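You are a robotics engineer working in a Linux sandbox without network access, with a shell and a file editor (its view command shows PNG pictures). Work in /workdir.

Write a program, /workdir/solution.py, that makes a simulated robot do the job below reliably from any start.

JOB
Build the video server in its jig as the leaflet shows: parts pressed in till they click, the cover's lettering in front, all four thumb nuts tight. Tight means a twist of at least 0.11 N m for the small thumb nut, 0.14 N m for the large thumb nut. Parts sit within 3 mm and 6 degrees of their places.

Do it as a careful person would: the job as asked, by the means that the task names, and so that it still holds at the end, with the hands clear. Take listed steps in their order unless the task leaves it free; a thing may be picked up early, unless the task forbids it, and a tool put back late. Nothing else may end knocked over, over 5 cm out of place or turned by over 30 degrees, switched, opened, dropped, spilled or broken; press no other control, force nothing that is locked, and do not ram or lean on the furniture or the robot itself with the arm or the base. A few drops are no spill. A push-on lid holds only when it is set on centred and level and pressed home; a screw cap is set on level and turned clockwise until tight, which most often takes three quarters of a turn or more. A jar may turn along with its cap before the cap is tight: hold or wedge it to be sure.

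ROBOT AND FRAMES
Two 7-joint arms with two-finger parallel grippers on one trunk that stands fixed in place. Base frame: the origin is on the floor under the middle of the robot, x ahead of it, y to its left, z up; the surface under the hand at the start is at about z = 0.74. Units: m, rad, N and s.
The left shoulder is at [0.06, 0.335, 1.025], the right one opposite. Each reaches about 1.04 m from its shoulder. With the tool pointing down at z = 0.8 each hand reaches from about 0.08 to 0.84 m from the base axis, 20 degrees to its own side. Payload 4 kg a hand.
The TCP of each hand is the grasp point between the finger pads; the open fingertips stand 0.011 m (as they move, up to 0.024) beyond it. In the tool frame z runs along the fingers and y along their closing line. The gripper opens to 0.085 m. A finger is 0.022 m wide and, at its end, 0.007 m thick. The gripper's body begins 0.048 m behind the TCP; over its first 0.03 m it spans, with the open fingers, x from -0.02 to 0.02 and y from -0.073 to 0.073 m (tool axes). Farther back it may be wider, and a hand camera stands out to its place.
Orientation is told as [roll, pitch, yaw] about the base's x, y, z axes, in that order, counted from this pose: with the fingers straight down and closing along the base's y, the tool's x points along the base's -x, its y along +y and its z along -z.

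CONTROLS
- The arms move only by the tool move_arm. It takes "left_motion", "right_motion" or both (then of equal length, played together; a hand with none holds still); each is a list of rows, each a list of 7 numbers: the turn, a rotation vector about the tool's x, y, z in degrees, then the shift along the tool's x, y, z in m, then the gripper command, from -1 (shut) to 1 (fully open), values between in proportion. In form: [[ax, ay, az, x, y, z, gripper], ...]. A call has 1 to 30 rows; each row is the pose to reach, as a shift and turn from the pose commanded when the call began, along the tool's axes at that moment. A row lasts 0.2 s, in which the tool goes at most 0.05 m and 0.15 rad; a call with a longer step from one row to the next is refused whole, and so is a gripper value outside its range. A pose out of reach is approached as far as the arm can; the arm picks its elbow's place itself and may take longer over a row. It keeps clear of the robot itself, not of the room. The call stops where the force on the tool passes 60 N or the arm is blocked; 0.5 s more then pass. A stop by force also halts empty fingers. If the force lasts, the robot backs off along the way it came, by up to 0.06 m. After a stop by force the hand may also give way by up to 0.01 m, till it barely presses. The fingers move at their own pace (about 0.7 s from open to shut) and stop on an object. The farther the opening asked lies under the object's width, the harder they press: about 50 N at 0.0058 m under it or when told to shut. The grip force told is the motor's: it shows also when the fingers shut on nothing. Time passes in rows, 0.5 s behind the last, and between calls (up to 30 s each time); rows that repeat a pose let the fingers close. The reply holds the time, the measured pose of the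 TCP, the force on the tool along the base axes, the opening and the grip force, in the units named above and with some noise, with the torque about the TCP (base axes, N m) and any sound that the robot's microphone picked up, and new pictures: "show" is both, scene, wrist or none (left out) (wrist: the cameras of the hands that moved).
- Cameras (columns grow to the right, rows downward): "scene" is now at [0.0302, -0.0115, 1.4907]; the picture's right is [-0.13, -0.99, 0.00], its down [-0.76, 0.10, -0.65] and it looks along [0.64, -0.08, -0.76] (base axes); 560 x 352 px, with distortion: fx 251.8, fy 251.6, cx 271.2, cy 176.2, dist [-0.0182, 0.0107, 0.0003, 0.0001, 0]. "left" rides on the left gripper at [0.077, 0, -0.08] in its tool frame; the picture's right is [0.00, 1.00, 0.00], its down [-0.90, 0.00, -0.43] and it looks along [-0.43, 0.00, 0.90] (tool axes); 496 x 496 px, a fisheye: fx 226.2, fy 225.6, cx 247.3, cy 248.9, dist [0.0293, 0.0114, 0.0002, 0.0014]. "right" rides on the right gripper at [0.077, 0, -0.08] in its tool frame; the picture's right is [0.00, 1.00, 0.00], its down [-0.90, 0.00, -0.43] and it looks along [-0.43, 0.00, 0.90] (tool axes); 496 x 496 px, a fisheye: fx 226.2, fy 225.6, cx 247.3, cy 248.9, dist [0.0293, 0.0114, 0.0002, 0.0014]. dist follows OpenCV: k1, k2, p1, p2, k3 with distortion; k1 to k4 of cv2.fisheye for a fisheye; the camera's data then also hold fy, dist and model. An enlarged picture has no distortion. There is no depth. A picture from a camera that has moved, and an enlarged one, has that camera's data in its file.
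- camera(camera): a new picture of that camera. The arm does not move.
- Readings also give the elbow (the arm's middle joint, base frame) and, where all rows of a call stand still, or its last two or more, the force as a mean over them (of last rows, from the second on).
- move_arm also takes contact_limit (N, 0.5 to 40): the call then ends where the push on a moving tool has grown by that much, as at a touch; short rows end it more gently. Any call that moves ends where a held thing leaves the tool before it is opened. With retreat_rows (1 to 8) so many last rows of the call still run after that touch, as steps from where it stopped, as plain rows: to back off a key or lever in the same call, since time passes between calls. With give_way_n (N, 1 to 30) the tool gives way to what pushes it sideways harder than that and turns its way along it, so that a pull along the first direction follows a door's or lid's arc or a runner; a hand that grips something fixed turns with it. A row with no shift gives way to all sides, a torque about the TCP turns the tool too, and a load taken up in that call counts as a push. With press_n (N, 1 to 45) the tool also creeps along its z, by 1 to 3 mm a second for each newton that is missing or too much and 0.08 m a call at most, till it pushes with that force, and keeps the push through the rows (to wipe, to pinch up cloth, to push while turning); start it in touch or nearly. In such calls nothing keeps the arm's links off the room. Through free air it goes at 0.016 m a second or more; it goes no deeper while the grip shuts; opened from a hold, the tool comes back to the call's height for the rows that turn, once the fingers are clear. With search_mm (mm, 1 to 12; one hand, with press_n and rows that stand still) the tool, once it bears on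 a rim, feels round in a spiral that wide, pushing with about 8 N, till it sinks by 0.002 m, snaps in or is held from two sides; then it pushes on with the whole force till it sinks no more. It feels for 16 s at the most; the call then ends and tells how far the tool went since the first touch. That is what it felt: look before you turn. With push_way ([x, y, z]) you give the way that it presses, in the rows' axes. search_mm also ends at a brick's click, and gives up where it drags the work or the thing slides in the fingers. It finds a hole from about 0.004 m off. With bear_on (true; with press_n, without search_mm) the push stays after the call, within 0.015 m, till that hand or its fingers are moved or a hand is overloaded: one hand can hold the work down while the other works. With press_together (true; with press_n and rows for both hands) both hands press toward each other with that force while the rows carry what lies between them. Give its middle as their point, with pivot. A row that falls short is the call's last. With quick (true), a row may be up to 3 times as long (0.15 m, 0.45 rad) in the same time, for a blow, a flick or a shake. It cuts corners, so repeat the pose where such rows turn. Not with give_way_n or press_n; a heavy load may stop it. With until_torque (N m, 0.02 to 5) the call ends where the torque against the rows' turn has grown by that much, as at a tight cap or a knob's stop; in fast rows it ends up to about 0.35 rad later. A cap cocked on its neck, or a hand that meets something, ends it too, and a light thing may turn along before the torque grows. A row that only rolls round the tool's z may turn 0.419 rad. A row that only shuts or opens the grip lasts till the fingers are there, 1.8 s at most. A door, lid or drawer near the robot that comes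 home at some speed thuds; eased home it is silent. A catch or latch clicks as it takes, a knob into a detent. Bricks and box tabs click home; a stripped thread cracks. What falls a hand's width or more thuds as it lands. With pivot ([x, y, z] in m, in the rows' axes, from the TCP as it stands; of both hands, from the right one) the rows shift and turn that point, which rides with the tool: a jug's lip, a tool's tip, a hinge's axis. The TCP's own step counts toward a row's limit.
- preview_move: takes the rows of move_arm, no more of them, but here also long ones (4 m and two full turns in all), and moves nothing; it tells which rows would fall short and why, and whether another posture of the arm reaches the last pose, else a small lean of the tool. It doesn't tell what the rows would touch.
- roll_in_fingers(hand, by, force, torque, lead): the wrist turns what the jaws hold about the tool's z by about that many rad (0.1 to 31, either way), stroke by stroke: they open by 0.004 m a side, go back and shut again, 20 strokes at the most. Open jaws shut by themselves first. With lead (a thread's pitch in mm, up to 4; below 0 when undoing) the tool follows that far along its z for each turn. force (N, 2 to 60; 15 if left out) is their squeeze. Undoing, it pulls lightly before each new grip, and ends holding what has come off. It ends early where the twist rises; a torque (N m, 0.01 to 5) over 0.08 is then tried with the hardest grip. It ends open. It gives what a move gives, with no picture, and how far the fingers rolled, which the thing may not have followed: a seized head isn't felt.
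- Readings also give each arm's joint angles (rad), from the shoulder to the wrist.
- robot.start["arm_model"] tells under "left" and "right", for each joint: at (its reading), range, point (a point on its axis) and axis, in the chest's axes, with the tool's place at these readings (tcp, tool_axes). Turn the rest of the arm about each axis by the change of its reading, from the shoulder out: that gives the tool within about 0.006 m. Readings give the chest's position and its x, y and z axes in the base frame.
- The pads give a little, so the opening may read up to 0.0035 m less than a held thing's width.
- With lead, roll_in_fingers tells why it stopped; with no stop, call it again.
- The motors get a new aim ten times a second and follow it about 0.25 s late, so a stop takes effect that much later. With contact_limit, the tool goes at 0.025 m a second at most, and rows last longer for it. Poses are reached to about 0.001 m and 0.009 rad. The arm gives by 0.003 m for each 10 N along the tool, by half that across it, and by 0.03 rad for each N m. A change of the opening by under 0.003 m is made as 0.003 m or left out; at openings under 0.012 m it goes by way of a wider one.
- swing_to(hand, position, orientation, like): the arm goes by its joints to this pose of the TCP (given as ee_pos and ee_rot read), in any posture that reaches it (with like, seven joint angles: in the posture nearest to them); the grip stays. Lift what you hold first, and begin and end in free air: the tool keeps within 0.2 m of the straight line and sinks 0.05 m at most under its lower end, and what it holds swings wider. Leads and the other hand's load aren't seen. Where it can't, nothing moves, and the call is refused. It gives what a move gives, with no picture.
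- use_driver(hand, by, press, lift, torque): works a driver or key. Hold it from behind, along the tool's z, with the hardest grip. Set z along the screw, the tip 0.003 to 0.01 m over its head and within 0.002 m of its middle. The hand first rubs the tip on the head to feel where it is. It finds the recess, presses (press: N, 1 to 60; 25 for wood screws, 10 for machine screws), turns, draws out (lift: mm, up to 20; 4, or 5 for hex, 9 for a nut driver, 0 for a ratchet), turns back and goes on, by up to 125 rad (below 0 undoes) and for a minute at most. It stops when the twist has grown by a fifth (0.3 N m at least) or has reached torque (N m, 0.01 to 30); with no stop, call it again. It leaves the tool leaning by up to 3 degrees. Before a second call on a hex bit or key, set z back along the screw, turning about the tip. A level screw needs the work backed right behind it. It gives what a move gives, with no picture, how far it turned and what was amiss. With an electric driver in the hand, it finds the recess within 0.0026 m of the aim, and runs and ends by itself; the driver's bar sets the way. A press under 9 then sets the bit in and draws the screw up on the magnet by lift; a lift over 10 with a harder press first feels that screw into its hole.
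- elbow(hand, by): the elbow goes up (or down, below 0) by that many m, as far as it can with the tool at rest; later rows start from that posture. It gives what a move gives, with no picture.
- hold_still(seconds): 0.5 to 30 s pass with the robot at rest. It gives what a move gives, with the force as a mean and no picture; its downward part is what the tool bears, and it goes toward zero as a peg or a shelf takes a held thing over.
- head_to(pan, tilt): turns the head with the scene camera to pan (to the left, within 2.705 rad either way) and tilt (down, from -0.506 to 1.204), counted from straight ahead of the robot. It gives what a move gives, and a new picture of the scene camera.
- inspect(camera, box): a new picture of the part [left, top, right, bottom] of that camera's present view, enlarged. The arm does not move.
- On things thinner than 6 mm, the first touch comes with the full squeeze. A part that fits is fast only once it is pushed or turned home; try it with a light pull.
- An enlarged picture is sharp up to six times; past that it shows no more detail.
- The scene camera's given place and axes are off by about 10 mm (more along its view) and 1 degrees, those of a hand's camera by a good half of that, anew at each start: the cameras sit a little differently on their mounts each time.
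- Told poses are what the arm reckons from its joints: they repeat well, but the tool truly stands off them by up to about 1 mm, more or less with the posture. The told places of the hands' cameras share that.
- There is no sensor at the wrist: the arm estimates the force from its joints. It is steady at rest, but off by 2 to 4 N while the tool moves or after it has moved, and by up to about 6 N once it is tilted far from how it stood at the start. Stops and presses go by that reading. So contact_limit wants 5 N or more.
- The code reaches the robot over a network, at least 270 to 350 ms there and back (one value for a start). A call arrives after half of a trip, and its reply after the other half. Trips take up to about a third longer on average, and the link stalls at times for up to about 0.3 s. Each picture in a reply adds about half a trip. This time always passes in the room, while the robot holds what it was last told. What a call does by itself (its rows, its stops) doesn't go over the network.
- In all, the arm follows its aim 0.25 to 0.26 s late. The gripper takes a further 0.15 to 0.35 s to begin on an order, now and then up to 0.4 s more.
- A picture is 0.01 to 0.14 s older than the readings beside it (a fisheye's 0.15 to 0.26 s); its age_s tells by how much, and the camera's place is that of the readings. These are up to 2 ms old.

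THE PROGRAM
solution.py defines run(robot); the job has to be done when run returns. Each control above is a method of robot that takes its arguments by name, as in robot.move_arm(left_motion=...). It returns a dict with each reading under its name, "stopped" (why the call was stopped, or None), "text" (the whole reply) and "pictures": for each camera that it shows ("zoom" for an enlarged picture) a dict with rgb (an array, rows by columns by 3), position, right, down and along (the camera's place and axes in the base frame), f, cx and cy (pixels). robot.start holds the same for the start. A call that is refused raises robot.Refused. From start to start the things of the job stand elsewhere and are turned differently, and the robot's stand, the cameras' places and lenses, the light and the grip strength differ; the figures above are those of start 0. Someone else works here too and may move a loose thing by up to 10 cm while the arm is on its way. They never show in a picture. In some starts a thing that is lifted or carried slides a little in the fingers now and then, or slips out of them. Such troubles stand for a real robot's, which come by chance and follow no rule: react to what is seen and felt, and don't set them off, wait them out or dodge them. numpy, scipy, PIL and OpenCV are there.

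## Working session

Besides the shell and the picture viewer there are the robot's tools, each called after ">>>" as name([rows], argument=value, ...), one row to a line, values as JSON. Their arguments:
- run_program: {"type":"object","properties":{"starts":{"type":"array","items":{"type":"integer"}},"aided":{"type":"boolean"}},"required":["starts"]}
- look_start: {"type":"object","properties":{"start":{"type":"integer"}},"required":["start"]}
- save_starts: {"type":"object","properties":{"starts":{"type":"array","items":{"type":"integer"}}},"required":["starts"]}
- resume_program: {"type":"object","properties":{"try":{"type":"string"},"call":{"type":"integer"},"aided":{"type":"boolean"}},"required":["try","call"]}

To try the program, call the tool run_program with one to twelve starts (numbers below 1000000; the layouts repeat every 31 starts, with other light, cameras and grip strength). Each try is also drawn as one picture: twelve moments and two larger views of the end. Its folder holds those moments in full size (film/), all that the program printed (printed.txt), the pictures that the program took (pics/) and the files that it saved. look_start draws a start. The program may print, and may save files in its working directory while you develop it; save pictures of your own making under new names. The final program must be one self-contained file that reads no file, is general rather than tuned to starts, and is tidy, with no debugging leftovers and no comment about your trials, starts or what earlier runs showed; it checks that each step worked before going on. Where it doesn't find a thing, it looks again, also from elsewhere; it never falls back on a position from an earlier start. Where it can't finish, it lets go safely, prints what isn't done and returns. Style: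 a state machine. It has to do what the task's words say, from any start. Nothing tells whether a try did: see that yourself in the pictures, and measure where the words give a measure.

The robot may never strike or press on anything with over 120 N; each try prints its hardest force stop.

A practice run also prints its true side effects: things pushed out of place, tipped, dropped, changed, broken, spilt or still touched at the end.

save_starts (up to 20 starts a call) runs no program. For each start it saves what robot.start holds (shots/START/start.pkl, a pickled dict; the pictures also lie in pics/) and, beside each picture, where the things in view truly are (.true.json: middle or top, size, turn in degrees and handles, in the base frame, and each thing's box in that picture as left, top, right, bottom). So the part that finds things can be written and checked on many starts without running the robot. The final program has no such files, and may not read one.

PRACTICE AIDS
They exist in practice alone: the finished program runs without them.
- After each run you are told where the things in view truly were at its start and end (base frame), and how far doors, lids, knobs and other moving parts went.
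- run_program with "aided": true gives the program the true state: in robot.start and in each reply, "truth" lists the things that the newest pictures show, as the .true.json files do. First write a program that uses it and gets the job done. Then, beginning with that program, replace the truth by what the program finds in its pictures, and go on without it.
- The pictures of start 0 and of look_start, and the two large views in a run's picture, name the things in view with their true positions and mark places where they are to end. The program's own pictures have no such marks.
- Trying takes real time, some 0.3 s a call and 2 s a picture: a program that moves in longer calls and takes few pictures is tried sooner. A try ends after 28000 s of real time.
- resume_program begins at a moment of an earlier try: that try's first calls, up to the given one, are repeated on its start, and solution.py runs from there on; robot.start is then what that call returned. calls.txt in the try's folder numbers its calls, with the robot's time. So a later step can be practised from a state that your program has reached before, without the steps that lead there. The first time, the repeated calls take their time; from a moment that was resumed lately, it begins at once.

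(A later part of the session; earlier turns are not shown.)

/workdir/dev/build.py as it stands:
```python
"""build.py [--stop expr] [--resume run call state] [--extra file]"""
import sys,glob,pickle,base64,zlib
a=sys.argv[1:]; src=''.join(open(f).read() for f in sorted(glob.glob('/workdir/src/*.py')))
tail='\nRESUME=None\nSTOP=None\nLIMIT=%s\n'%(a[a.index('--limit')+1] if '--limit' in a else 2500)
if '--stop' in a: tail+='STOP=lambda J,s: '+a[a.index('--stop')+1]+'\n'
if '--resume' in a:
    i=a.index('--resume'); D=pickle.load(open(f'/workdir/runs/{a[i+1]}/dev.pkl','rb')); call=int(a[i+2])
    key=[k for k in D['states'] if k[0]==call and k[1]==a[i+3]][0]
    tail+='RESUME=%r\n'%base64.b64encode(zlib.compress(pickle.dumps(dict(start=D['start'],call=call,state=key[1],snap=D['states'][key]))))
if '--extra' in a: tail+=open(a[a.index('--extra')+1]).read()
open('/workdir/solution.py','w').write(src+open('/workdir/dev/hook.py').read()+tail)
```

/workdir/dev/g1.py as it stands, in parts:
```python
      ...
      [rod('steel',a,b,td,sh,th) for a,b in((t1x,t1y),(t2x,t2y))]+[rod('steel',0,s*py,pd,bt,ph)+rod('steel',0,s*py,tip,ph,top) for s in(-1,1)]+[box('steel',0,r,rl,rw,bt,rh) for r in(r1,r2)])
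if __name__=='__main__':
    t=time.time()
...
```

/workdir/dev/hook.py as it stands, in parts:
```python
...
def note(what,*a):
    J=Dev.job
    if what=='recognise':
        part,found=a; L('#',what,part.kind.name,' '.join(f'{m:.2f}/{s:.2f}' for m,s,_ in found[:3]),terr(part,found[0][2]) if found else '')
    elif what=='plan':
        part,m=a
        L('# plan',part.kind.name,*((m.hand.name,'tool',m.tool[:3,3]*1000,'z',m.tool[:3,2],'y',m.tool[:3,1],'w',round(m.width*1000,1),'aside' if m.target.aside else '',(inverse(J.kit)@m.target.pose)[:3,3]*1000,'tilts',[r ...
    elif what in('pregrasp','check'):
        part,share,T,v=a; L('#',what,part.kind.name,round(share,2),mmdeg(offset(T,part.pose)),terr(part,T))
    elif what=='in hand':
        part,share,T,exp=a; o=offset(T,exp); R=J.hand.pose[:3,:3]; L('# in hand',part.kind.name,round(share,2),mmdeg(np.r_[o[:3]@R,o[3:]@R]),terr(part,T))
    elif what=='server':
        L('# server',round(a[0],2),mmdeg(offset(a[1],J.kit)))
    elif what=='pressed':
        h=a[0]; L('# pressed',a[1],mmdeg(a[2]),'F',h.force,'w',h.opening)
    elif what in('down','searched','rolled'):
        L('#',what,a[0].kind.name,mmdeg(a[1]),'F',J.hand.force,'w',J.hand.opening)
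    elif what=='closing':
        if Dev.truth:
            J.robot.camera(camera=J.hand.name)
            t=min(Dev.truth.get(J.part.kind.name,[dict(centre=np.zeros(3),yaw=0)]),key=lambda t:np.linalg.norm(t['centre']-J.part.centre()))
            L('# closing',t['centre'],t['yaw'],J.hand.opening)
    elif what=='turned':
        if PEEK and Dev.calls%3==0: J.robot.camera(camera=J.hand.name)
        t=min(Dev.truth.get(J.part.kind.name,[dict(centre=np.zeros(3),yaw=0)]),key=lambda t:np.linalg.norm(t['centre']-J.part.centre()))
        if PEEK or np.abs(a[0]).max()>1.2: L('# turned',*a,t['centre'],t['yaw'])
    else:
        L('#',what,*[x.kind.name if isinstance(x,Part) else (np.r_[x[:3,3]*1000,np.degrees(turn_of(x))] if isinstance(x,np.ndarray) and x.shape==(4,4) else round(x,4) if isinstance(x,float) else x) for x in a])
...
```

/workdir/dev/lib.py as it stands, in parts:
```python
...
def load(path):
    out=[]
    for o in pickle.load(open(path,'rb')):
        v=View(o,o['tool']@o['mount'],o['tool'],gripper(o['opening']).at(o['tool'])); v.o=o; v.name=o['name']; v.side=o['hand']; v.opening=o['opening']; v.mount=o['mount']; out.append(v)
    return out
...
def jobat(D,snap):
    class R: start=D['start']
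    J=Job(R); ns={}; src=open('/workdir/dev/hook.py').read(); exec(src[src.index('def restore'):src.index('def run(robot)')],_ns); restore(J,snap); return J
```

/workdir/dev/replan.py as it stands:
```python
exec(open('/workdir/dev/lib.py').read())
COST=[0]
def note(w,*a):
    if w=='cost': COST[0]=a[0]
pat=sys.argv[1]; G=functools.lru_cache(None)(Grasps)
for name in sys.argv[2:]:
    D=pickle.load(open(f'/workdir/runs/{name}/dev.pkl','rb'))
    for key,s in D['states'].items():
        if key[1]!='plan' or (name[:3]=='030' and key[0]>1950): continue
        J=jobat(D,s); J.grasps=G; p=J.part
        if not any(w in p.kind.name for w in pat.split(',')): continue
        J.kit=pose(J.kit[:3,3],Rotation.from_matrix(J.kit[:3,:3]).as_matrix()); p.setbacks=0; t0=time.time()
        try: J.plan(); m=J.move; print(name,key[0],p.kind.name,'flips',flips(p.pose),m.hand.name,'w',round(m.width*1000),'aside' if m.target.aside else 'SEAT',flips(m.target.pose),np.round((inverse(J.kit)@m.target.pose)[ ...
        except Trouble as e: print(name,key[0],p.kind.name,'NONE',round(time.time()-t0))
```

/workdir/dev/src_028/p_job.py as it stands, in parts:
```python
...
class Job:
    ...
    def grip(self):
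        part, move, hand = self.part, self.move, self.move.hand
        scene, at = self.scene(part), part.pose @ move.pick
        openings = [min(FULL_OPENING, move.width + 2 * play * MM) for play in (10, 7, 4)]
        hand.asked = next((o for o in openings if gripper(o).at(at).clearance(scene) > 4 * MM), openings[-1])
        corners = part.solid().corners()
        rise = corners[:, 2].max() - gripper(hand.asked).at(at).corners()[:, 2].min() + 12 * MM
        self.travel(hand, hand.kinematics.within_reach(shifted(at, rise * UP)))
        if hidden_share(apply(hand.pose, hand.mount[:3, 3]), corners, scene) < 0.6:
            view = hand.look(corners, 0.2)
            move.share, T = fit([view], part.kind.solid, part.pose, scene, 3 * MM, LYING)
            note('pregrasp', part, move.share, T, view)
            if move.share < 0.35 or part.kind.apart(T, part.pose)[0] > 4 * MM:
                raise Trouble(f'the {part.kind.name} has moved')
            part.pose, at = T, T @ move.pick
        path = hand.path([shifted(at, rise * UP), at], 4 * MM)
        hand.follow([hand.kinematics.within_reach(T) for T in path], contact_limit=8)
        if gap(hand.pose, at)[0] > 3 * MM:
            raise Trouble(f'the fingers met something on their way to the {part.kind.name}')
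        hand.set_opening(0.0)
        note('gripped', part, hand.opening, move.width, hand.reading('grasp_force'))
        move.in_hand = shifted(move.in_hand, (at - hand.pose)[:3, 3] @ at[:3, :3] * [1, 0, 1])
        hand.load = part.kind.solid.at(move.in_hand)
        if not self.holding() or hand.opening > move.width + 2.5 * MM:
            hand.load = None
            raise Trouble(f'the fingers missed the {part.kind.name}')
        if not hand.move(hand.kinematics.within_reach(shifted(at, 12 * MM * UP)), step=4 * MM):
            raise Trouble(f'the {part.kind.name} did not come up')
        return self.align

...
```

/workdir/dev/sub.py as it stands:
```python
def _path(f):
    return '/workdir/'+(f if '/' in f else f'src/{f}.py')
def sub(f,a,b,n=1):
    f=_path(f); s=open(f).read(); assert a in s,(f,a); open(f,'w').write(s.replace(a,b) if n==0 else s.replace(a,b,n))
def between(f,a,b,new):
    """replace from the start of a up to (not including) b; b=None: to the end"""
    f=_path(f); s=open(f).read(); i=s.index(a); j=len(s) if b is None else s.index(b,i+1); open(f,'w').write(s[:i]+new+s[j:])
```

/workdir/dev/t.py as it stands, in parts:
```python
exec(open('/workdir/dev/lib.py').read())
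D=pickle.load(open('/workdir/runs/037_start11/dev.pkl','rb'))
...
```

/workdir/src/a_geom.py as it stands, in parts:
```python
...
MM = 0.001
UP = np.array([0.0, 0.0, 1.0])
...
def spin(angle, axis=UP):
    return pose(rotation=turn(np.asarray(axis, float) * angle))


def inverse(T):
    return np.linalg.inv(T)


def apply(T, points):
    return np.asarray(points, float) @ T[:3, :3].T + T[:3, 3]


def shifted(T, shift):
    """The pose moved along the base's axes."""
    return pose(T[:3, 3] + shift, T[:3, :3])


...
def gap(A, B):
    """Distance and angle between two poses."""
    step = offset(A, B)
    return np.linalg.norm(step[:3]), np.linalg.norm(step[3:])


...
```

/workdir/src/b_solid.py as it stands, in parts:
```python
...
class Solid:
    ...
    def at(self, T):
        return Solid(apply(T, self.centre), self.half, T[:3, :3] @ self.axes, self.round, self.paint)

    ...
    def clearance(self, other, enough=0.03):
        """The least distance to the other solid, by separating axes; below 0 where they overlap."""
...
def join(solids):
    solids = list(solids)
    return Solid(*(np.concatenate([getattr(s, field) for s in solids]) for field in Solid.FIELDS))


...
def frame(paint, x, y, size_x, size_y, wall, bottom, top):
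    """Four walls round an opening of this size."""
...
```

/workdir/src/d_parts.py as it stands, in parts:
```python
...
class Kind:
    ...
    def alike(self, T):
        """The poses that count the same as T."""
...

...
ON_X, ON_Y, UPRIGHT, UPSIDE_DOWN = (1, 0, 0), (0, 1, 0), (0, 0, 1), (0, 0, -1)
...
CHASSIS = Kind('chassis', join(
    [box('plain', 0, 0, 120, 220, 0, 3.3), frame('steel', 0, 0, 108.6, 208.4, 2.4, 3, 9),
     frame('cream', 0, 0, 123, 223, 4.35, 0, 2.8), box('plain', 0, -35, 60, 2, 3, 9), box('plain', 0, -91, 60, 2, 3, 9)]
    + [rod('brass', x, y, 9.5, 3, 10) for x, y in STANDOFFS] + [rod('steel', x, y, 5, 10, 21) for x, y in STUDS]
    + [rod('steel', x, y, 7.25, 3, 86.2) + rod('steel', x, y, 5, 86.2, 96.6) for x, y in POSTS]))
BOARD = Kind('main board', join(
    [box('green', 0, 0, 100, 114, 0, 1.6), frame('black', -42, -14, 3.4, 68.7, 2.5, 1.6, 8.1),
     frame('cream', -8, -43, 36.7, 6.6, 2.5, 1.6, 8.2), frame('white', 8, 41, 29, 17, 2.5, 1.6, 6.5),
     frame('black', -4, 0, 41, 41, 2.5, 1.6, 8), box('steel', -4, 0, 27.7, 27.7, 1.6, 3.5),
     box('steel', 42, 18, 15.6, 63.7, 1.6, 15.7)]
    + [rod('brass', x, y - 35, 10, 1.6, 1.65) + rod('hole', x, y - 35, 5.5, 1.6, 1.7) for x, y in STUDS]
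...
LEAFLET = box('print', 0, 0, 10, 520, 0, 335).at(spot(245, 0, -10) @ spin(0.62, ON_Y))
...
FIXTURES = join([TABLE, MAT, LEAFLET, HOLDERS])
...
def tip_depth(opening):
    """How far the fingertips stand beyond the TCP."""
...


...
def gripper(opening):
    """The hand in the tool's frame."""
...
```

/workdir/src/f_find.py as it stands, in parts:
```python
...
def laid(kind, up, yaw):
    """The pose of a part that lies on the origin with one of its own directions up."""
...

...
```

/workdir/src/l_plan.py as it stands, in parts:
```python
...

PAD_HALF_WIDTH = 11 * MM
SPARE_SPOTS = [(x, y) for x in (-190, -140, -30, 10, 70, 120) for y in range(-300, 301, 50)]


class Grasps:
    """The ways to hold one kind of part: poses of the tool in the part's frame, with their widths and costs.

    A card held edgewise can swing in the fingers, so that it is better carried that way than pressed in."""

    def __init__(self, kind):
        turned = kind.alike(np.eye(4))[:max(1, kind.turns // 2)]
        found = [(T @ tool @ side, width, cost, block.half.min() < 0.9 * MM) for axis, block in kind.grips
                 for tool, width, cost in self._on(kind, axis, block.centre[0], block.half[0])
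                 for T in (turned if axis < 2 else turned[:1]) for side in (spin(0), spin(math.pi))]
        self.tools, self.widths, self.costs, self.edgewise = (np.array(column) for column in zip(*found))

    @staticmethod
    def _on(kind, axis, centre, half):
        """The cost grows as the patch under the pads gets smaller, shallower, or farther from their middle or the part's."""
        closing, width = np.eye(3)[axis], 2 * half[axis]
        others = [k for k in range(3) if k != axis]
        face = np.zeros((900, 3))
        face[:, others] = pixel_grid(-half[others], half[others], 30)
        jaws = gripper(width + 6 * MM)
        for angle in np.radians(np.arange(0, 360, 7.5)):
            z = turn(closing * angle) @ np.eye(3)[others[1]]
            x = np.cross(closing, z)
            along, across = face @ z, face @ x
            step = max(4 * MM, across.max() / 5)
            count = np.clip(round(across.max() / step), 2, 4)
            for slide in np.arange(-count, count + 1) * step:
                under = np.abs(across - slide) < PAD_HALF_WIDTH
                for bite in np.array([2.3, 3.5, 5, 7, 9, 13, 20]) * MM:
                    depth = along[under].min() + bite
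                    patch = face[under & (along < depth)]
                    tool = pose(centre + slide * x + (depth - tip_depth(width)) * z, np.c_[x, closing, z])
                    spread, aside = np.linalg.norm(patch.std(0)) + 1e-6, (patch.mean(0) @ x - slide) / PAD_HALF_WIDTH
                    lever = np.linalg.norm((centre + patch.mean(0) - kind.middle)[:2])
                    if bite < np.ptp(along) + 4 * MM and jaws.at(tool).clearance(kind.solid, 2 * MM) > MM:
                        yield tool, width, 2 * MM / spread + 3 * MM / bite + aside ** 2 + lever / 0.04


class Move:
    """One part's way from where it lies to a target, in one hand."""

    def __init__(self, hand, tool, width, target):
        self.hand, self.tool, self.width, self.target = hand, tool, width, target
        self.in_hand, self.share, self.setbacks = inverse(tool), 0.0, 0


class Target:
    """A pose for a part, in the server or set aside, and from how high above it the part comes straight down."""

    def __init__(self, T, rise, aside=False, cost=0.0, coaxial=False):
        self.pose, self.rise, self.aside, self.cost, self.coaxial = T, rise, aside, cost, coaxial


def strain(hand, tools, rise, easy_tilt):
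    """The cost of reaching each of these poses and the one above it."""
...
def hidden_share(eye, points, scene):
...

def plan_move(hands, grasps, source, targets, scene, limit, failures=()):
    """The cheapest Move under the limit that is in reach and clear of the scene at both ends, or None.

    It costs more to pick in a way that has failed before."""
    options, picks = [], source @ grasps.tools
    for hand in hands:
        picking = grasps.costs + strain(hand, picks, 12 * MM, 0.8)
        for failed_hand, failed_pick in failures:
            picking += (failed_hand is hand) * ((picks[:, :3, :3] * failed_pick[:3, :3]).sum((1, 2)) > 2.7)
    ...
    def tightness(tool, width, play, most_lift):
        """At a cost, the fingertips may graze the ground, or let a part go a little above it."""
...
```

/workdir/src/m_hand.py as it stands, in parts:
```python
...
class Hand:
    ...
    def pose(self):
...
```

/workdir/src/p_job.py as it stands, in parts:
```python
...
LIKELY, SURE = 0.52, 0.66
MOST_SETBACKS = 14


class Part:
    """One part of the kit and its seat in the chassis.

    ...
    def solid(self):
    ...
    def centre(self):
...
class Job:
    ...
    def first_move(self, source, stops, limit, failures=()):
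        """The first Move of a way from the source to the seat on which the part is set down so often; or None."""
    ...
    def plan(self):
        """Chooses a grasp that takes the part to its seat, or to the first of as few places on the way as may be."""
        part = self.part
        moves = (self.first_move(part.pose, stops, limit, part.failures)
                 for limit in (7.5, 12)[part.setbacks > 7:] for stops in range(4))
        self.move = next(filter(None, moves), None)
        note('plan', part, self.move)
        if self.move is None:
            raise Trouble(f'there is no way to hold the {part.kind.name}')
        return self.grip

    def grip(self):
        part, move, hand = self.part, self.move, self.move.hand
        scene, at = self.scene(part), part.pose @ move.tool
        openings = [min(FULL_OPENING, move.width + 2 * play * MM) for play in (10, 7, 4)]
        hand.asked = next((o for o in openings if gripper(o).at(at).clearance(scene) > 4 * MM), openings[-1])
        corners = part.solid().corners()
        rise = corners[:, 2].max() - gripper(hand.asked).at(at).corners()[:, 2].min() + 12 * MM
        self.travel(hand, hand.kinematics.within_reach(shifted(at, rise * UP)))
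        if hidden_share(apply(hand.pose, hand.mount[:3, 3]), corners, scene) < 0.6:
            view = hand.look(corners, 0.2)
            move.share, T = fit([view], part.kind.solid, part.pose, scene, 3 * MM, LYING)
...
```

```bash
cd /workdir && cat > dev/p.py <<'EOF'
exec(open('/workdir/dev/sub.py').read())
sub('l_plan',"""PAD_HALF_WIDTH = 11 * MM
""","""PAD_HALF_WIDTH = 11 * MM
SKEWS = np.array([0, 0.07, -0.07, 0.14, -0.14])
""")
between('l_plan','class Grasps:','    @staticmethod','''class Grasps:
    """The ways to hold one kind of part: poses of the tool in the part's frame, with their widths and costs.

    Each can be picked with the tool a little askew, at a higher cost: the part then turns into the shutting pads.
    A card held edgewise can swing in the fingers, so that it is better carried that way than pressed in."""

    def __init__(self, kind):
        turned = kind.alike(np.eye(4))[:max(1, kind.turns // 2)]
        found = [(T @ tool @ side, width, bite, cost, block.half.min() < 0.9 * MM) for axis, block in kind.grips
                 for tool, width, bite, cost in self._on(kind, axis, block.centre[0], block.half[0])
                 for T in (turned if axis < 2 else turned[:1]) for side in (spin(0), spin(math.pi))]
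        self.tools, self.widths, bites, costs, self.edgewise = (np.array(column) for column in zip(*found))
        tips = np.array([pose(UP * tip_depth(width)) for width in self.widths])
        self.picks = np.array([self.tools @ tips @ spin(skew, ON_X) @ inverse(tips) for skew in SKEWS])
        skews = np.abs(SKEWS)[:, None]
        bites = np.maximum(bites - skews * self.widths / 2, 0.1 * MM)
        self.costs = costs + 3 * MM / bites + 20 * skews

''')
sub('l_plan','''        """The cost grows as the patch under the pads gets smaller, shallower, or farther from their middle or the part's."""''',
 '''        """The cost grows as the patch under the pads gets smaller, or farther from their middle or the part's."""''')
sub('l_plan',"yield tool, width, 2 * MM / spread + 3 * MM / bite + aside ** 2 + lever / 0.04","yield tool, width, bite, 2 * MM / spread + aside ** 2 + lever / 0.04")
between('l_plan','class Move:','class Target:','''class Move:
    """One part's way from where it lies to a target, in one hand. The pick is the tool's pose in the part's frame."""

    def __init__(self, hand, pick, in_hand, width, target):
        self.hand, self.pick, self.in_hand, self.width, self.target = hand, pick, in_hand, width, target
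        self.share, self.setbacks = 0.0, 0


''')
between('l_plan','def plan_move(',None,'''def tightness(tool, width, play, most_lift, scene):
    """The cost of little room round the jaws. The fingertips may graze the ground, or let a part go a little above it."""
    jaws = gripper(width) + gripper(width + 2 * play)
    for lift in np.arange(0, most_lift + MM, 2 * MM):
        room = jaws.at(shifted(tool, lift * UP)).clearance(scene, 8 * MM)
        if room > 1.2 * MM:
            return 1.2 * MM / room + 0.8 * math.sqrt(lift / (2 * MM))
        if room + most_lift - lift < 1.2 * MM:
            break
    return np.inf


def plan_move(hands, grasps, source, targets, scene, limit, failures=()):
    """The cheapest Move under the limit that is in reach and clear of the scene at both ends, or None.

    It costs more to pick in a way that has failed before."""
    options, picks, picking = [], source @ grasps.picks, {}
    for hand in hands:
        picking[hand] = grasps.costs + [strain(hand, skewed, 12 * MM, 0.8) for skewed in picks]
        for failed_hand, failed_pick in failures:
            picking[hand] += (failed_hand is hand) * ((picks[0, :, :3, :3] * failed_pick[:3, :3]).sum((1, 2)) > 2.7)
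        usable = np.nonzero(picking[hand].min(0) < limit)[0]
        tools, easiest = grasps.tools[usable], picking[hand][:, usable].min(0)
        for target in targets:
            placing = strain(hand, target.pose @ tools, target.rise, 0.95 if target.aside else 0.45)
            placing += grasps.edgewise[usable] * (1 if target.aside else 7.5)
            placing += target.cost + 0.03 * gap(source, target.pose)[1]
            if target.coaxial:
                placing[(tools[:, 2, 2] > -0.9999) | (np.abs(tools[:, :2, 3]).max(1) > 0.1 * MM)] = np.inf
            options += [(*entry, hand, target) for entry in zip(easiest + placing, placing, usable) if entry[0] < limit]

    @functools.lru_cache(None)
    def best_pick(hand, index):
        """The whole cost of picking with this grasp, and the skew at which it is least."""
        best = np.inf, 0
        for skew, cost in enumerate(picking[hand][:, index]):
            if cost < min(limit, best[0]):
                best = min(best, (cost + tightness(picks[skew, index], grasps.widths[index], 4 * MM, 2 * MM, scene), skew))
        if best[0] == np.inf:
            return best
        eye = apply(picks[best[1], index], hand.mount[:3, 3]) + 0.025 * UP
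        return best[0] + 0.6 * hidden_share(eye, source[None, :3, 3] + 0.01 * UP, scene), best[1]

    best, least = None, limit
    for bound, placing, index, hand, target in sorted(options, key=lambda option: option[0]):
        if bound + 0.3 >= least:
            break
        tool, width, (cost, skew) = grasps.tools[index], grasps.widths[index], best_pick(hand, index)
        if cost + placing < least:
            cost += placing + tightness(target.pose @ tool, width, 3 * MM, 6 * MM * target.aside, scene)
            if cost < least:
                best, least = Move(hand, grasps.picks[skew, index], inverse(tool), width, target), cost
    note('cost', least)
    return best
''')
sub('p_job','move.tool','move.pick',0)
sub('dev/hook.py',"m.tool[:3,3]*1000,'z',m.tool[:3,2],'y',m.tool[:3,1]","m.pick[:3,3]*1000,'z',m.pick[:3,2],'y',m.pick[:3,1]")
sub('dev/hook.py',"(T@m.tool)","(T@m.pick)")
sub('dev/replan.py',"(T@m.tool)","(T@m.pick)")
sub('dev/replan.py',"'cost',round","'skew',round(np.degrees(gap(m.pick,inverse(m.in_hand))[1])),'cost',round")
EOF
cp -r src dev/src_037; python dev/p.py && export OMP_NUM_THREADS=1 OPENBLAS_NUM_THREADS=1 && (timeout 100 python dev/replan.py fan 037_start11 | head -2) ; timeout 400 python dev/replan.py a,e,i 037_start12 037_start9
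```

```text
037_start11 364 cooling fan flips 0 right w 40 SEAT 0 [-4. 35. 33.] tilts [4, 4] skew 4 cost 3.5 t 1
037_start11 373 cooling fan flips 0 right w 40 SEAT 0 [-4. 35. 33.] tilts [4, 4] skew 4 cost 3.5 t 1
037_start12 77 main board flips 0 right w 16 SEAT 0 [-0. 35. 10.] tilts [10, 0] skew 0 cost 2.2 t 2
037_start12 100 small thumb nut flips 0 right w 15 SEAT 0 [32. -6. 17.] tilts [0, 0] skew 0 cost 2.1 t 1
037_start12 152 small thumb nut flips 0 left w 15 SEAT 0 [-32.  70.  17.] tilts [0, 0] skew 0 cost 2.4 t 0
037_start12 215 power block flips 1 left w 32 aside 1 [-41. 256.  10.] tilts [20, 8] skew 0 cost 1.2 t 4
037_start12 234 power block flips 1 left w 32 aside 0 [ 10. 200.  -0.] tilts [22, 68] skew 0 cost 1.2 t 1
037_start12 257 power block flips 0 left w 32 SEAT 0 [ 8. 76. 12.] tilts [0, 0] skew 0 cost 1.2 t 0
037_start12 282 network card flips 1 left w 44 aside 1 [-47. 310.   5.] tilts [0, 0] skew 0 cost 0.7 t 7
037_start12 301 network card flips 1 left w 44 aside 0 [-30. 300.  -0.] tilts [23, 68] skew 0 cost 0.7 t 1
037_start12 320 network card flips 0 left w 10 SEAT 0 [-8. -8. 12.] tilts [0, 0] skew 0 cost 0.7 t 0
037_start12 347 memory module flips 0 left w 3 SEAT 0 [-42.  21.  12.] tilts [4, 4] skew 4 cost 2.9 t 2
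037_start12 366 memory module flips 0 right w 3 SEAT 0 [-42.  21.  12.] tilts [0, 0] skew 0 cost 0.8 t 0
037_start12 394 heat sink flips 0 right w 40 SEAT 0 [-4. 35. 13.] tilts [0, 0] skew 0 cost 2.2 t 2
037_start12 418 cooling fan flips 0 right w 40 SEAT 0 [-4. 35. 33.] tilts [0, 0] skew 0 cost 1.5 t 1
037_start12 442 disk cage flips 0 right w 52 SEAT 0 [  0. -63.   4.] tilts [8, 8] skew 0 cost 1.5 t 1
037_start12 470 small disk flips 0 right w 15 SEAT 0 [ -0. -78.   8.] tilts [0, 0] skew 0 cost 1.4 t 1
037_start12 495 small disk flips 0 right w 15 SEAT 0 [  0. -48.   8.] tilts [0, 0] skew 0 cost 2.0 t 0
037_start12 520 server cover flips 0 left w 14 SEAT 0 [0. 0. 3.] tilts [8, 7] skew 0 cost 1.0 t 0
037_start12 546 large thumb nut flips 0 right w 19 SEAT 0 [  0. 100.  94.] tilts [0, 0] skew 0 cost 1.8 t 1
037_start12 597 large thumb nut flips 0 right w 19 SEAT 0 [   0. -100.   94.] tilts [0, 0] skew 0 cost 1.8 t 0
037_start9 77 main board flips 0 right w 46 SEAT 0 [ 0. 35. 10.] tilts [15, 15] skew 0 cost 2.9 t 0
037_start9 101 small thumb nut flips 0 left w 15 SEAT 0 [32. -6. 17.] tilts [0, 0] skew 0 cost 2.1 t 0
037_start9 155 small thumb nut flips 0 right w 15 SEAT 0 [-32.  70.  17.] tilts [0, 0] skew 0 cost 2.4 t 0
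037_start9 218 power block flips 1 left w 32 SEAT 0 [ 8. 76. 12.] tilts [60, 30] skew 4 cost 6.6 t 0
037_start9 239 power block flips 0 left w 32 SEAT 0 [ 8. 76. 12.] tilts [0, 0] skew 0 cost 1.2 t 0
037_start9 264 network card flips 1 left w 44 aside 0 [-30. 300.  -0.] tilts [45, 45] skew 0 cost 0.7 t 2
037_start9 283 network card flips 0 left w 10 SEAT 0 [-8. -8. 12.] tilts [0, 0] skew 0 cost 0.7 t 0
037_start9 312 memory module flips 0 left w 3 SEAT 0 [-42.  21.  12.] tilts [4, 4] skew 4 cost 2.9 t 2
037_start9 331 memory module flips 0 right w 3 SEAT 0 [-42.  21.  12.] tilts [0, 0] skew 0 cost 0.8 t 0
037_start9 360 heat sink flips 0 right w 40 SEAT 0 [-4. 35. 13.] tilts [0, 0] skew 0 cost 2.2 t 1
037_start9 387 cooling fan flips 0 right w 40 SEAT 0 [-4. 35. 33.] tilts [14, 0] skew 0 cost 1.6 t 1
037_start9 413 disk cage flips 0 right w 52 SEAT 0 [ -0. -63.   4.] tilts [7, 8] skew 0 cost 1.5 t 0
037_start9 441 small disk flips 0 right w 15 SEAT 0 [  0. -78.   8.] tilts [0, 0] skew 0 cost 1.4 t 0
037_start9 478 small disk flips 0 right w 15 SEAT 0 [  0. -48.   8.] tilts [0, 0] skew 0 cost 2.0 t 0
037_start9 503 server cover flips 0 left w 14 SEAT 0 [0. 0. 3.] tilts [8, 8] skew 0 cost 1.0 t 0
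037_start9 529 large thumb nut flips 0 right w 19 SEAT 0 [  0. 100.  94.] tilts [0, 0] skew 0 cost 1.9 t 0
037_start9 584 large thumb nut flips 0 right w 19 SEAT 0 [   0. -100.   94.] tilts [0, 0] skew 0 cost 1.8 t 0
```

```bash
cd /workdir && for r in 031_start1 031_start10 031_start19 031_start4 037_start12 037_start15 037_start9 037_start11 028_start8; do echo == $r; grep -B1 "# plan \(power\|netw\|memory\)" runs/$r/log.txt | grep -v '^--' | sed -E 's/tool \[[^]]*\] z \[[^]]*\] y \[[^]]*\]//' | cut -d' ' -f3- | paste - - | cut -c1-130; done
```

```text
== 031_start1
# cost 1.2103	# plan power block left  w 32.0 aside [-30.   300.    -0.06] tilts [22, 68]
# cost 1.2103	# plan power block left  w 32.0  [ 8.  76.  11.6] tilts [0, 0]
# cost 0.6947	# plan network card left  w 44.0 aside [-30.   300.    -0.07] tilts [9, 68]
# cost 0.6948	# plan network card left  w 10.0  [-8.  -8.  11.6] tilts [0, 0]
# cost 0.8396	# plan memory module left  w 68.0 aside [-30.   200.    -0.08] tilts [0, 0]
# cost 0.8396	# plan memory module right  w 3.0  [-42.   21.   11.6] tilts [0, 0]
== 031_start10
# cost 1.618	# plan power block left  w 20.0  [ 8.  76.  11.6] tilts [7, 7]
# cost 0.6948	# plan network card right  w 44.0 aside [-30.   300.     0.06] tilts [30, 60]
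# cost 0.6948	# plan network card left  w 10.0  [-8.  -8.  11.6] tilts [0, 0]
# cost 3.5061	# plan memory module left  w 3.0  [-42.   21.   11.6] tilts [0, 0]
== 031_start19
# cost 1.6206	# plan power block left  w 20.0  [ 8.  76.  11.6] tilts [7, 8]
# cost 0.6947	# plan network card left  w 44.0 aside [-30.   300.     0.06] tilts [21, 68]
# cost 0.6948	# plan network card left  w 10.0  [-8.  -8.  11.6] tilts [0, 0]
# cost 0.8396	# plan memory module left  w 68.0 aside [-30.   200.     0.07] tilts [0, 0]
# cost 0.8396	# plan memory module right  w 3.0  [-42.   21.   11.6] tilts [0, 0]
== 031_start4
# cost 4.9304	# plan power block right  w 32.0  [ 8.  76.  11.6] tilts [60, 30]
# cost 0.6947	# plan network card left  w 44.0 aside [-19.97 267.3    5.01] tilts [0, 0]
# cost 0.6947	# plan network card left  w 44.0 aside [-30.   250.     0.01] tilts [22, 68]
# cost 0.6948	# plan network card right  w 10.0  [-8.  -8.  11.6] tilts [0, 0]
# cost 0.8396	# plan memory module left  w 68.0 aside [-30.   200.     0.01] tilts [0, 0]
# cost 0.8396	# plan memory module right  w 3.0  [-42.   21.   11.6] tilts [0, 0]
== 037_start12
# cost 1.2419	# plan power block left  w 32.0 aside [-41.32 256.45  10.02] tilts [20, 8]
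# cost 1.2419	# plan power block left  w 32.0 aside [ 10.   200.    -0.03] tilts [22, 68]
# cost 1.242	# plan power block left  w 32.0  [ 8.  76.  11.6] tilts [0, 0]
# cost 0.6948	# plan network card left  w 44.0 aside [-47.35 309.95   4.97] tilts [0, 0]
# cost 0.6948	# plan network card left  w 44.0 aside [-30.   300.    -0.03] tilts [23, 68]
# cost 0.695	# plan network card left  w 10.0  [-8.  -8.  11.6] tilts [0, 0]
# cost 0.8397	# plan memory module left  w 68.0 aside [-30.   200.    -0.04] tilts [0, 0]
# cost 0.8398	# plan memory module right  w 3.0  [-42.   21.   11.6] tilts [0, 0]
== 037_start15
# cost 5.2544	# plan power block left  w 32.0  [ 8.  76.  11.6] tilts [60, 30]
# cost 0.6949	# plan network card left  w 44.0 aside [-30.   300.    -0.01] tilts [35, 68]
# cost 0.6952	# plan network card left  w 10.0  [-8.  -8.  11.6] tilts [0, 0]
# cost 0.8396	# plan memory module left  w 68.0 aside [-30.   200.    -0.01] tilts [1, 0]
# cost 0.8399	# plan memory module right  w 3.0  [-42.   21.   11.6] tilts [0, 0]
== 037_start9
# cost 1.2259	# plan power block left  w 32.0 aside [-30. 250.  -0.] tilts [45, 45]
# cost 1.2261	# plan power block left  w 32.0  [ 8.  76.  11.6] tilts [0, 0]
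# cost 0.7104	# plan network card left  w 44.0 aside [-30. 300.  -0.] tilts [45, 45]
# cost 0.7103	# plan network card left  w 10.0  [-8.  -8.  11.6] tilts [0, 0]
# cost 0.8397	# plan memory module left  w 68.0 aside [-30. 200.  -0.] tilts [0, 0]
# cost 0.8398	# plan memory module right  w 3.0  [-42.   21.   11.6] tilts [0, 0]
== 037_start11
# cost 5.0432	# plan power block left  w 32.0  [ 8.  76.  11.6] tilts [60, 30]
# cost 0.7261	# plan network card left  w 44.0 aside [-50.01 249.97   5.06] tilts [0, 0]
# cost 0.7261	# plan network card left  w 44.0 aside [-30.   250.     0.11] tilts [37, 52]
# cost 0.726	# plan network card left  w 10.0  [-8.  -8.  11.6] tilts [0, 0]
# cost 3.4625	# plan memory module left  w 3.0  [-42.   21.   11.6] tilts [1, 0]
== 028_start8
== plan power block	# plan power block left  w 32.0  [ 8.  76.  11.6] tilts [60, 30]
== plan network card	# plan network card left  w 44.0 aside [-39.98 282.68   4.88] tilts [15, 15]
== plan network card	# plan network card left  w 44.0 aside [-30.   300.    -0.18] tilts [22, 68]
== plan network card	# plan network card right  w 44.0 aside [-30.   300.    -0.18] tilts [23, 68]
== plan network card	# plan network card left  w 10.0  [-8.  -8.  11.6] tilts [0, 0]
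== plan memory module	# plan memory module left  w 3.0  [-42.   21.   11.6] tilts [5, 6]
```

```bash
cd /workdir && cat > dev/p.py <<'EOF'
exec(open('/workdir/dev/sub.py').read())
sub('p_job',"""        moves = (self.first_move(part.pose, stops, limit, part.failures)
                 for limit in (7.5, 12)[part.setbacks > 7:] for stops in range(4))
""","""        tiers = USUAL_TIERS * (part.setbacks < 8) + DARING_TIERS
        moves = (self.first_move(part.pose, stops, limit, part.failures) for stops, limit in tiers)
""")
sub('p_job',"""MOST_SETBACKS = 14
""","""MOST_SETBACKS = 14
# The order in which ways to the seat are sought: how often the part is set down, and the most that a move may cost.
USUAL_TIERS = ((0, 6), (1, 6), (0, 7.5), (1, 7.5), (2, 7.5), (3, 7.5))
DARING_TIERS = ((0, 12), (1, 12), (2, 12), (3, 12))
""")
EOF
python dev/p.py; grep -h "TROUBLE" runs/03[17]*/log.txt runs/028*/log.txt | cut -d' ' -f5- | sort | uniq -c | sort -rn | head; 
cat > dev/mc.py <<'EOF'
"""mc.py word count seed: plan feasibility on random layouts"""
exec(open('/workdir/dev/lib.py').read())
import multiprocessing as mp
D=pickle.load(open('/workdir/runs/037_start15/dev.pkl','rb')); key=[k for k in D['states'] if k[1]=='choose'][0]
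G=functools.lru_cache(None)(Grasps); COSTS={}
_pm=plan_move
def plan_move(*a,**k):
    m=_pm(*a,**k)
    if m: m.cost=LAST[0]
    return m
LAST=[0]
def note(w,*a):
    if w=='cost': LAST[0]=a[0]
REG={'main board':((0.69,0.77),(-0.08,0.0),UPRIGHT),'heat sink':((0.68,0.79),(-0.21,-0.11),UPRIGHT),'cooling fan':((0.54,0.83),(-0.46,-0.33),UPRIGHT),
 'network card':((0.54,0.73),(0.16,0.33),ON_Y),'power block':((0.54,0.73),(0.16,0.33),ON_Y)}
def layout(seed,moved=None):
    rng=np.random.default_rng(seed); J=jobat(D,pickle.loads(pickle.dumps(D['states'][key]))); J.grasps=G
    J.kit=pose(J.kit[:3,3],Rotation.from_matrix(J.kit[:3,:3]).as_matrix())
    for p in J.parts:
        if p.kind.name in REG: p.pose=None
    def put(p,sampler,up,room):
        for _ in range(300):
            x,y=sampler(); base=J.kit[2,3]
            T=pose([x,y,base+(0.010 if p.kind is BOARD else 0)])@laid(p.kind,np.array(up,float),rng.uniform(0,6.283))
            loose=join([q.solid() for q in J.parts if q.pose is not None and q is not p]+[CHASSIS.solid.at(J.kit),LEAFLET.at(J.kit)])
            if p.kind.solid.at(T).clearance(loose)>room and (p.kind is BOARD or p.kind.solid.at(shifted(T,0.3*MM*UP)).clearance(FIXTURES.at(J.kit))>0): p.pose=T; return True
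    for p in J.parts:
        if p.kind.name in REG:
            xr,yr,up=REG[p.kind.name]
            if not put(p,lambda:(rng.uniform(*xr),rng.uniform(*yr)),up,ROOM): return layout(seed+100000)
        elif p.twist:
            c=p.centre(); put(p,lambda:c[:2]+rng.uniform(-0.025,0.025,2),UPRIGHT,ROOM)
    sh=rng.choice([0,0,0,-0.05,0.05]) if SHIFT else 0
    J.kit=shifted(J.kit,[0,sh,0])
    for p in J.parts: p.pose=shifted(p.pose,[0,sh,0])
    return J,sh
ROOM=float(os.environ.get('ROOM',0.015)); SHIFT=int(os.environ.get('SHIFT',1))
def one(seed):
    J,sh=layout(seed); out=[]
    for p in J.parts:
        J.part=p
        if any(w in p.kind.name for w in sys.argv[1].split(',')):
            t0=time.process_time(); res='NONE'
            for stops,limit in USUAL_TIERS+DARING_TIERS:
                m=J.first_move(p.pose,stops,limit)
                if m: res=f'stops {stops} lim {limit} cost {m.cost:.1f} skew {np.degrees(gap(m.pick,inverse(m.in_hand))[1]):.0f}'; break
            near=min((p.solid().clearance(q.solid()),q.kind.name) for q in J.parts if q is not p and not q.seated)
            out.append((p.kind.name,res,f'seed {seed} sh {sh} at {p.centre()[:2]-[0,sh]} near {near[1]} {near[0]*1000:.0f} t {time.process_time()-t0:.0f}'))
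        p.seated=True; p.pose=J.kit@p.seat
    return out
if __name__=='__main__' and len(sys.argv)>2:
    import collections; C=collections.Counter(); s0=int(sys.argv[3]) if len(sys.argv)>3 else 0
    with mp.Pool(2) as P:
        for out in P.imap_unordered(one,range(s0,s0+int(sys.argv[2]))):
            for n,r,d in out:
                C[n,' '.join(r.split()[:4])]+=1
                if r=='NONE' or 'lim 12' in r: print(n,r,d,flush=True)
    for k in sorted(C): print(k,C[k])
EOF
export OMP_NUM_THREADS=1 OPENBLAS_NUM_THREADS=1; time timeout 560 python dev/mc.py fan,sink,board 100
```

```text
     15 there is no way to hold the cooling fan
      3 the memory module is not where it was
      3 the memory module did not come up
      2 the memory module has moved
      2 the memory module did not click
      1 there is no way to hold the memory module
      1 the small thumb nut does not seem to be in its place
      1 the heat sink did not come up
      1 the hand did not get through: stopped in row 9 (right hand): the held thing left the tool; the commanded pose is now the measured one
      1 the hand did not get through: stopped in row 8 (left hand): the held thing left the tool; the commanded pose is now the measured one
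('cooling fan', 'stops 0 lim 6') 100
('heat sink', 'stops 0 lim 6') 98
('heat sink', 'stops 1 lim 6') 2
('main board', 'stops 0 lim 6') 100
real	1m32.201s
user	3m1.190s
sys	0m0.170s
```

```bash
cd /workdir && export OMP_NUM_THREADS=1 OPENBLAS_NUM_THREADS=1; time ROOM=0.008 timeout 570 python dev/mc.py fan,sink,board,nut,cage,disk,cover 100 1000 | cut -c1-170
```

```text
multiprocessing.pool.RemoteTraceback: 
"""
Traceback (most recent call last):
  File "/workdir/dev/mc.py", line 47, in one
    near=min((p.solid().clearance(q.solid()),q.kind.name) for q in J.parts if q is not p and not q.seated)
ValueError: min() iterable argument is empty
"""

The above exception was the direct cause of the following exception:

Traceback (most recent call last):
  File "/workdir/dev/mc.py", line 54, in <module>
    for out in P.imap_unordered(one,range(s0,s0+int(sys.argv[2]))):
               ~~~~~~~~~~~~~~~~^^^^^^^^^^^^^^^^^^^^^^^^^^^^^^^^^^^
ValueError: min() iterable argument is empty

real	0m10.503s
user	0m20.232s
sys	0m0.240s
```

```bash
cd /workdir && export OMP_NUM_THREADS=1 OPENBLAS_NUM_THREADS=1; time ROOM=0.010 timeout 570 python dev/mc.py power,card,memory 50 2000 | cut -c1-170
```

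```text
('memory module', 'stops 0 lim 6') 50
('network card', 'stops 1 lim 6') 42
('network card', 'stops 1 lim 7.5') 1
('network card', 'stops 2 lim 7.5') 7
('power block', 'stops 0 lim 6') 23
('power block', 'stops 1 lim 6') 27
real	3m31.041s
user	6m56.945s
sys	0m0.196s
```

```bash
cd /workdir && sed -i 's/near=min((p.solid().clearance(q.solid()),q.kind.name) for q in J.parts if q is not p and not q.seated)/near=min([(p.solid().clearance(q.solid()),q.kind.name) for q in J.parts if q is not p and not q.seated]+[(1,"")])/' dev/mc.py; export OMP_NUM_THREADS=1 OPENBLAS_NUM_THREADS=1; time ROOM=0.008 timeout 570 python dev/mc.py fan,sink,board,nut,cage,disk,cover 90 1000 | cut -c1-170
```

```text
cooling fan NONE seed 1073 sh 0.0 at [ 0.817  -0.3622] near small disk 15 t 32
('cooling fan', 'NONE') 1
('cooling fan', 'stops 0 lim 6') 89
('disk cage', 'stops 0 lim 6') 90
('heat sink', 'stops 0 lim 6') 86
('heat sink', 'stops 1 lim 6') 4
('large thumb nut', 'stops 0 lim 6') 179
('large thumb nut', 'stops 1 lim 6') 1
('main board', 'stops 0 lim 6') 90
('server cover', 'stops 0 lim 6') 90
('small disk', 'stops 0 lim 6') 180
('small thumb nut', 'stops 0 lim 6') 180
real	2m47.927s
user	5m31.612s
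sys	0m0.297s
```

```bash
cd /workdir && python dev/build.py --limit 3400
```

```text
(no output)
```

>>> run_program(starts=[11,3,5,6], aided=true)

```text
start 11: the program ran to its end; ended at 1587 s after 589 calls; force stops 0; side effects: none; picture: runs/038_start11/film.png
truly, at the start (base frame, m): main board middle [0.73, -0.04, 0.766], turned -90.0 degrees; server cover middle [0.74, 0.165, 0.804], turned -90.0 degrees; small thumb nut middle [0.58, 0.08, 0.753], turned -90.0 degrees; small thumb nut middle [0.58, 0.13, 0.753], turned -90.0 degrees; heat sink middle [0.746, -0.155, 0.76], turned 109.0 degrees; memory module middle [0.635, 0.11, 0.763], turned -90.0 degrees; network card middle [0.576, 0.201, 0.753], turned 171.0 degrees; power block middle [0.597, 0.283, 0.758], turned 52.0 degrees; cooling fan middle [0.792, -0.437, 0.753], turned 92.0 degrees; disk cage middle [0.73, -0.25, 0.763], turned -90.0 degrees; small disk middle [0.735, -0.33, 0.783], turned -90.0 degrees; small disk middle [0.735, -0.39, 0.783], turned -90.0 degrees; large thumb nut middle [0.605, -0.241, 0.754], turned 108.0 degrees; large thumb nut middle [0.6, -0.275, 0.754], turned -90.0 degrees; server chassis middle [0.58, -0.07, 0.797], turned -90.0 degrees; server kit board middle [0.655, -0.07, 0.749], turned -90.0 degrees
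truly, at the end (base frame, m): main board middle [0.579, -0.036, 0.766], turned -90.0 degrees; server cover middle [0.58, -0.071, 0.808], turned -90.0 degrees; small thumb nut middle [0.611, -0.077, 0.765], turned -143.0 degrees; small thumb nut middle [0.547, -0.001, 0.765], turned -108.0 degrees; heat sink middle [0.575, -0.036, 0.774], turned 90.0 degrees; memory module middle [0.537, -0.05, 0.775], turned -90.0 degrees; large thumb nut middle [0.579, -0.171, 0.843], turned 82.0 degrees; large thumb nut middle [0.579, 0.029, 0.843], turned -104.0 degrees
The server is built.
seated 14 calls 589 pics 102 cpu 179

start 3: the program ran to its end; ended at 1512 s after 578 calls; force stops 0; side effects: none; picture: runs/038_start3/film.png
truly, at the start (base frame, m): main board middle [0.73, -0.04, 0.766], turned -90.0 degrees; server cover middle [0.74, 0.165, 0.804], turned -90.0 degrees; small thumb nut middle [0.58, 0.08, 0.753], turned -90.0 degrees; small thumb nut middle [0.583, 0.144, 0.753], turned 138.0 degrees; heat sink middle [0.746, -0.146, 0.76], turned 115.0 degrees; memory module middle [0.635, 0.11, 0.763], turned -90.0 degrees; network card middle [0.577, 0.192, 0.753], turned 75.0 degrees; power block middle [0.649, 0.315, 0.754], turned 90.0 degrees; cooling fan middle [0.595, -0.422, 0.753], turned 153.0 degrees; disk cage middle [0.711, -0.238, 0.763], turned -67.0 degrees; small disk middle [0.735, -0.33, 0.783], turned -90.0 degrees; small disk middle [0.735, -0.39, 0.783], turned -90.0 degrees; large thumb nut middle [0.612, -0.204, 0.754], turned -93.0 degrees; large thumb nut middle [0.6, -0.275, 0.754], turned -90.0 degrees; server chassis middle [0.58, -0.07, 0.797], turned -90.0 degrees; server kit board middle [0.655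, -0.07, 0.749], turned -90.0 degrees
truly, at the end (base frame, m): main board middle [0.579, -0.035, 0.766], turned -90.0 degrees; server cover middle [0.58, -0.07, 0.808], turned -90.0 degrees; small thumb nut middle [0.612, -0.076, 0.765], turned -139.0 degrees; small thumb nut middle [0.548, 0.0, 0.765], turned 121.0 degrees; heat sink middle [0.575, -0.035, 0.774], turned 90.0 degrees; memory module middle [0.537, -0.049, 0.775], turned -90.0 degrees; power block middle [0.587, 0.006, 0.773], turned 90.0 degrees; large thumb nut middle [0.58, 0.03, 0.843], turned -115.0 degrees; large thumb nut middle [0.58, -0.17, 0.843], turned -104.0 degrees
The server is built.
seated 14 calls 578 pics 102 cpu 164

start 5: the program ran to its end; ended at 2089 s after 807 calls; force stops 0; side effects: none; picture: runs/038_start5/film.png
truly, at the start (base frame, m): main board middle [0.734, -0.027, 0.766], turned 13.0 degrees; server cover middle [0.74, 0.165, 0.804], turned -90.0 degrees; small thumb nut middle [0.58, 0.08, 0.753], turned -90.0 degrees; small thumb nut middle [0.562, 0.143, 0.753], turned -124.0 degrees; heat sink middle [0.715, -0.16, 0.76], turned -90.0 degrees; memory module middle [0.635, 0.11, 0.763], turned -90.0 degrees; network card middle [0.579, 0.201, 0.753], turned 144.0 degrees; power block middle [0.608, 0.284, 0.758], turned -30.0 degrees; cooling fan middle [0.607, -0.417, 0.753], turned 96.0 degrees; disk cage middle [0.716, -0.253, 0.763], turned 172.0 degrees; small disk middle [0.735, -0.33, 0.783], turned -90.0 degrees; small disk middle [0.735, -0.39, 0.783], turned -90.0 degrees; large thumb nut middle [0.6, -0.225, 0.754], turned -90.0 degrees; large thumb nut middle [0.6, -0.275, 0.754], turned -90.0 degrees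; server chassis middle [0.58, -0.07, 0.797], turned -90.0 degrees; server kit board middle [0.655, -0.07, 0.749], turned -90.0 degrees
truly, at the end (base frame, m): main board middle [0.579, -0.035, 0.766], turned -90.0 degrees; server cover middle [0.58, -0.07, 0.808], turned -90.0 degrees; small thumb nut middle [0.548, 0.0, 0.765], turned -104.0 degrees; small thumb nut middle [0.612, -0.076, 0.765], turned -179.0 degrees; heat sink middle [0.575, -0.035, 0.774], turned 90.0 degrees; memory module middle [0.537, -0.049, 0.775], turned -90.0 degrees; disk cage middle [0.579, -0.132, 0.767], turned 90.0 degrees; small disk middle [0.58, -0.147, 0.791], turned -90.0 degrees; large thumb nut middle [0.579, -0.17, 0.843], turned -173.0 degrees; large thumb nut middle [0.58, 0.03, 0.843], turned -96.0 degrees
Trouble: the small thumb nut does not go into its place
Trouble: it found no way there; nothing moved
Trouble: it found no way there; nothing moved
Trouble: the hand did not get through: stopped in row 9 (left hand): the held thing left the tool; the commanded pose is now the measured one
Trouble: the hand did not get through: stopped in row 1 (left hand): the held thing left the tool; the commanded pose is now the measured one
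Trouble: the memory module did not come up
Trouble: the hand did not get through: stopped in row 4 (right hand): the held thing left the tool; the commanded pose is now the measured one
The server is built.
seated 14 calls 805 pics 144 cpu 240

start 6: the program ran to its end; ended at 1711 s after 649 calls; force stops 0; side effects: none; picture: runs/038_start6/film.png
truly, at the start (base frame, m): main board middle [0.73, -0.04, 0.766], turned -90.0 degrees; server cover middle [0.74, 0.165, 0.804], turned -90.0 degrees; small thumb nut middle [0.575, 0.094, 0.753], turned 48.0 degrees; small thumb nut middle [0.58, 0.13, 0.753], turned -90.0 degrees; heat sink middle [0.703, -0.137, 0.76], turned -5.0 degrees; memory module middle [0.635, 0.11, 0.763], turned -90.0 degrees; network card middle [0.602, 0.276, 0.753], turned 29.0 degrees; power block middle [0.569, 0.178, 0.758], turned 127.0 degrees; cooling fan middle [0.548, -0.352, 0.753], turned 41.0 degrees; disk cage middle [0.743, -0.266, 0.763], turned -71.0 degrees; small disk middle [0.735, -0.33, 0.783], turned -90.0 degrees; small disk middle [0.735, -0.39, 0.783], turned -90.0 degrees; large thumb nut middle [0.6, -0.225, 0.754], turned -90.0 degrees; large thumb nut middle [0.6, -0.275, 0.754], turned -90.0 degrees; server chassis middle [0.58, -0.07, 0.797], turned -90.0 degrees; server kit board middle [0.655, -0.07, 0.749], turned -90.0 degrees
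truly, at the end (base frame, m): main board middle [0.579, -0.036, 0.766], turned -90.0 degrees; server cover middle [0.581, -0.071, 0.808], turned -90.0 degrees; small thumb nut middle [0.548, 0.0, 0.765], turned 31.0 degrees; small thumb nut middle [0.612, -0.076, 0.765], turned -114.0 degrees; heat sink middle [0.575, -0.036, 0.774], turned -90.0 degrees; memory module middle [0.537, -0.05, 0.775], turned -90.0 degrees; disk cage middle [0.58, -0.132, 0.767], turned -91.0 degrees; small disk middle [0.58, -0.147, 0.791], turned -90.0 degrees; large thumb nut middle [0.58, -0.17, 0.843], turned -115.0 degrees; large thumb nut middle [0.58, 0.03, 0.843], turned -114.0 degrees
Trouble: the power block did not click
The server is built.
seated 14 calls 649 pics 107 cpu 153
```

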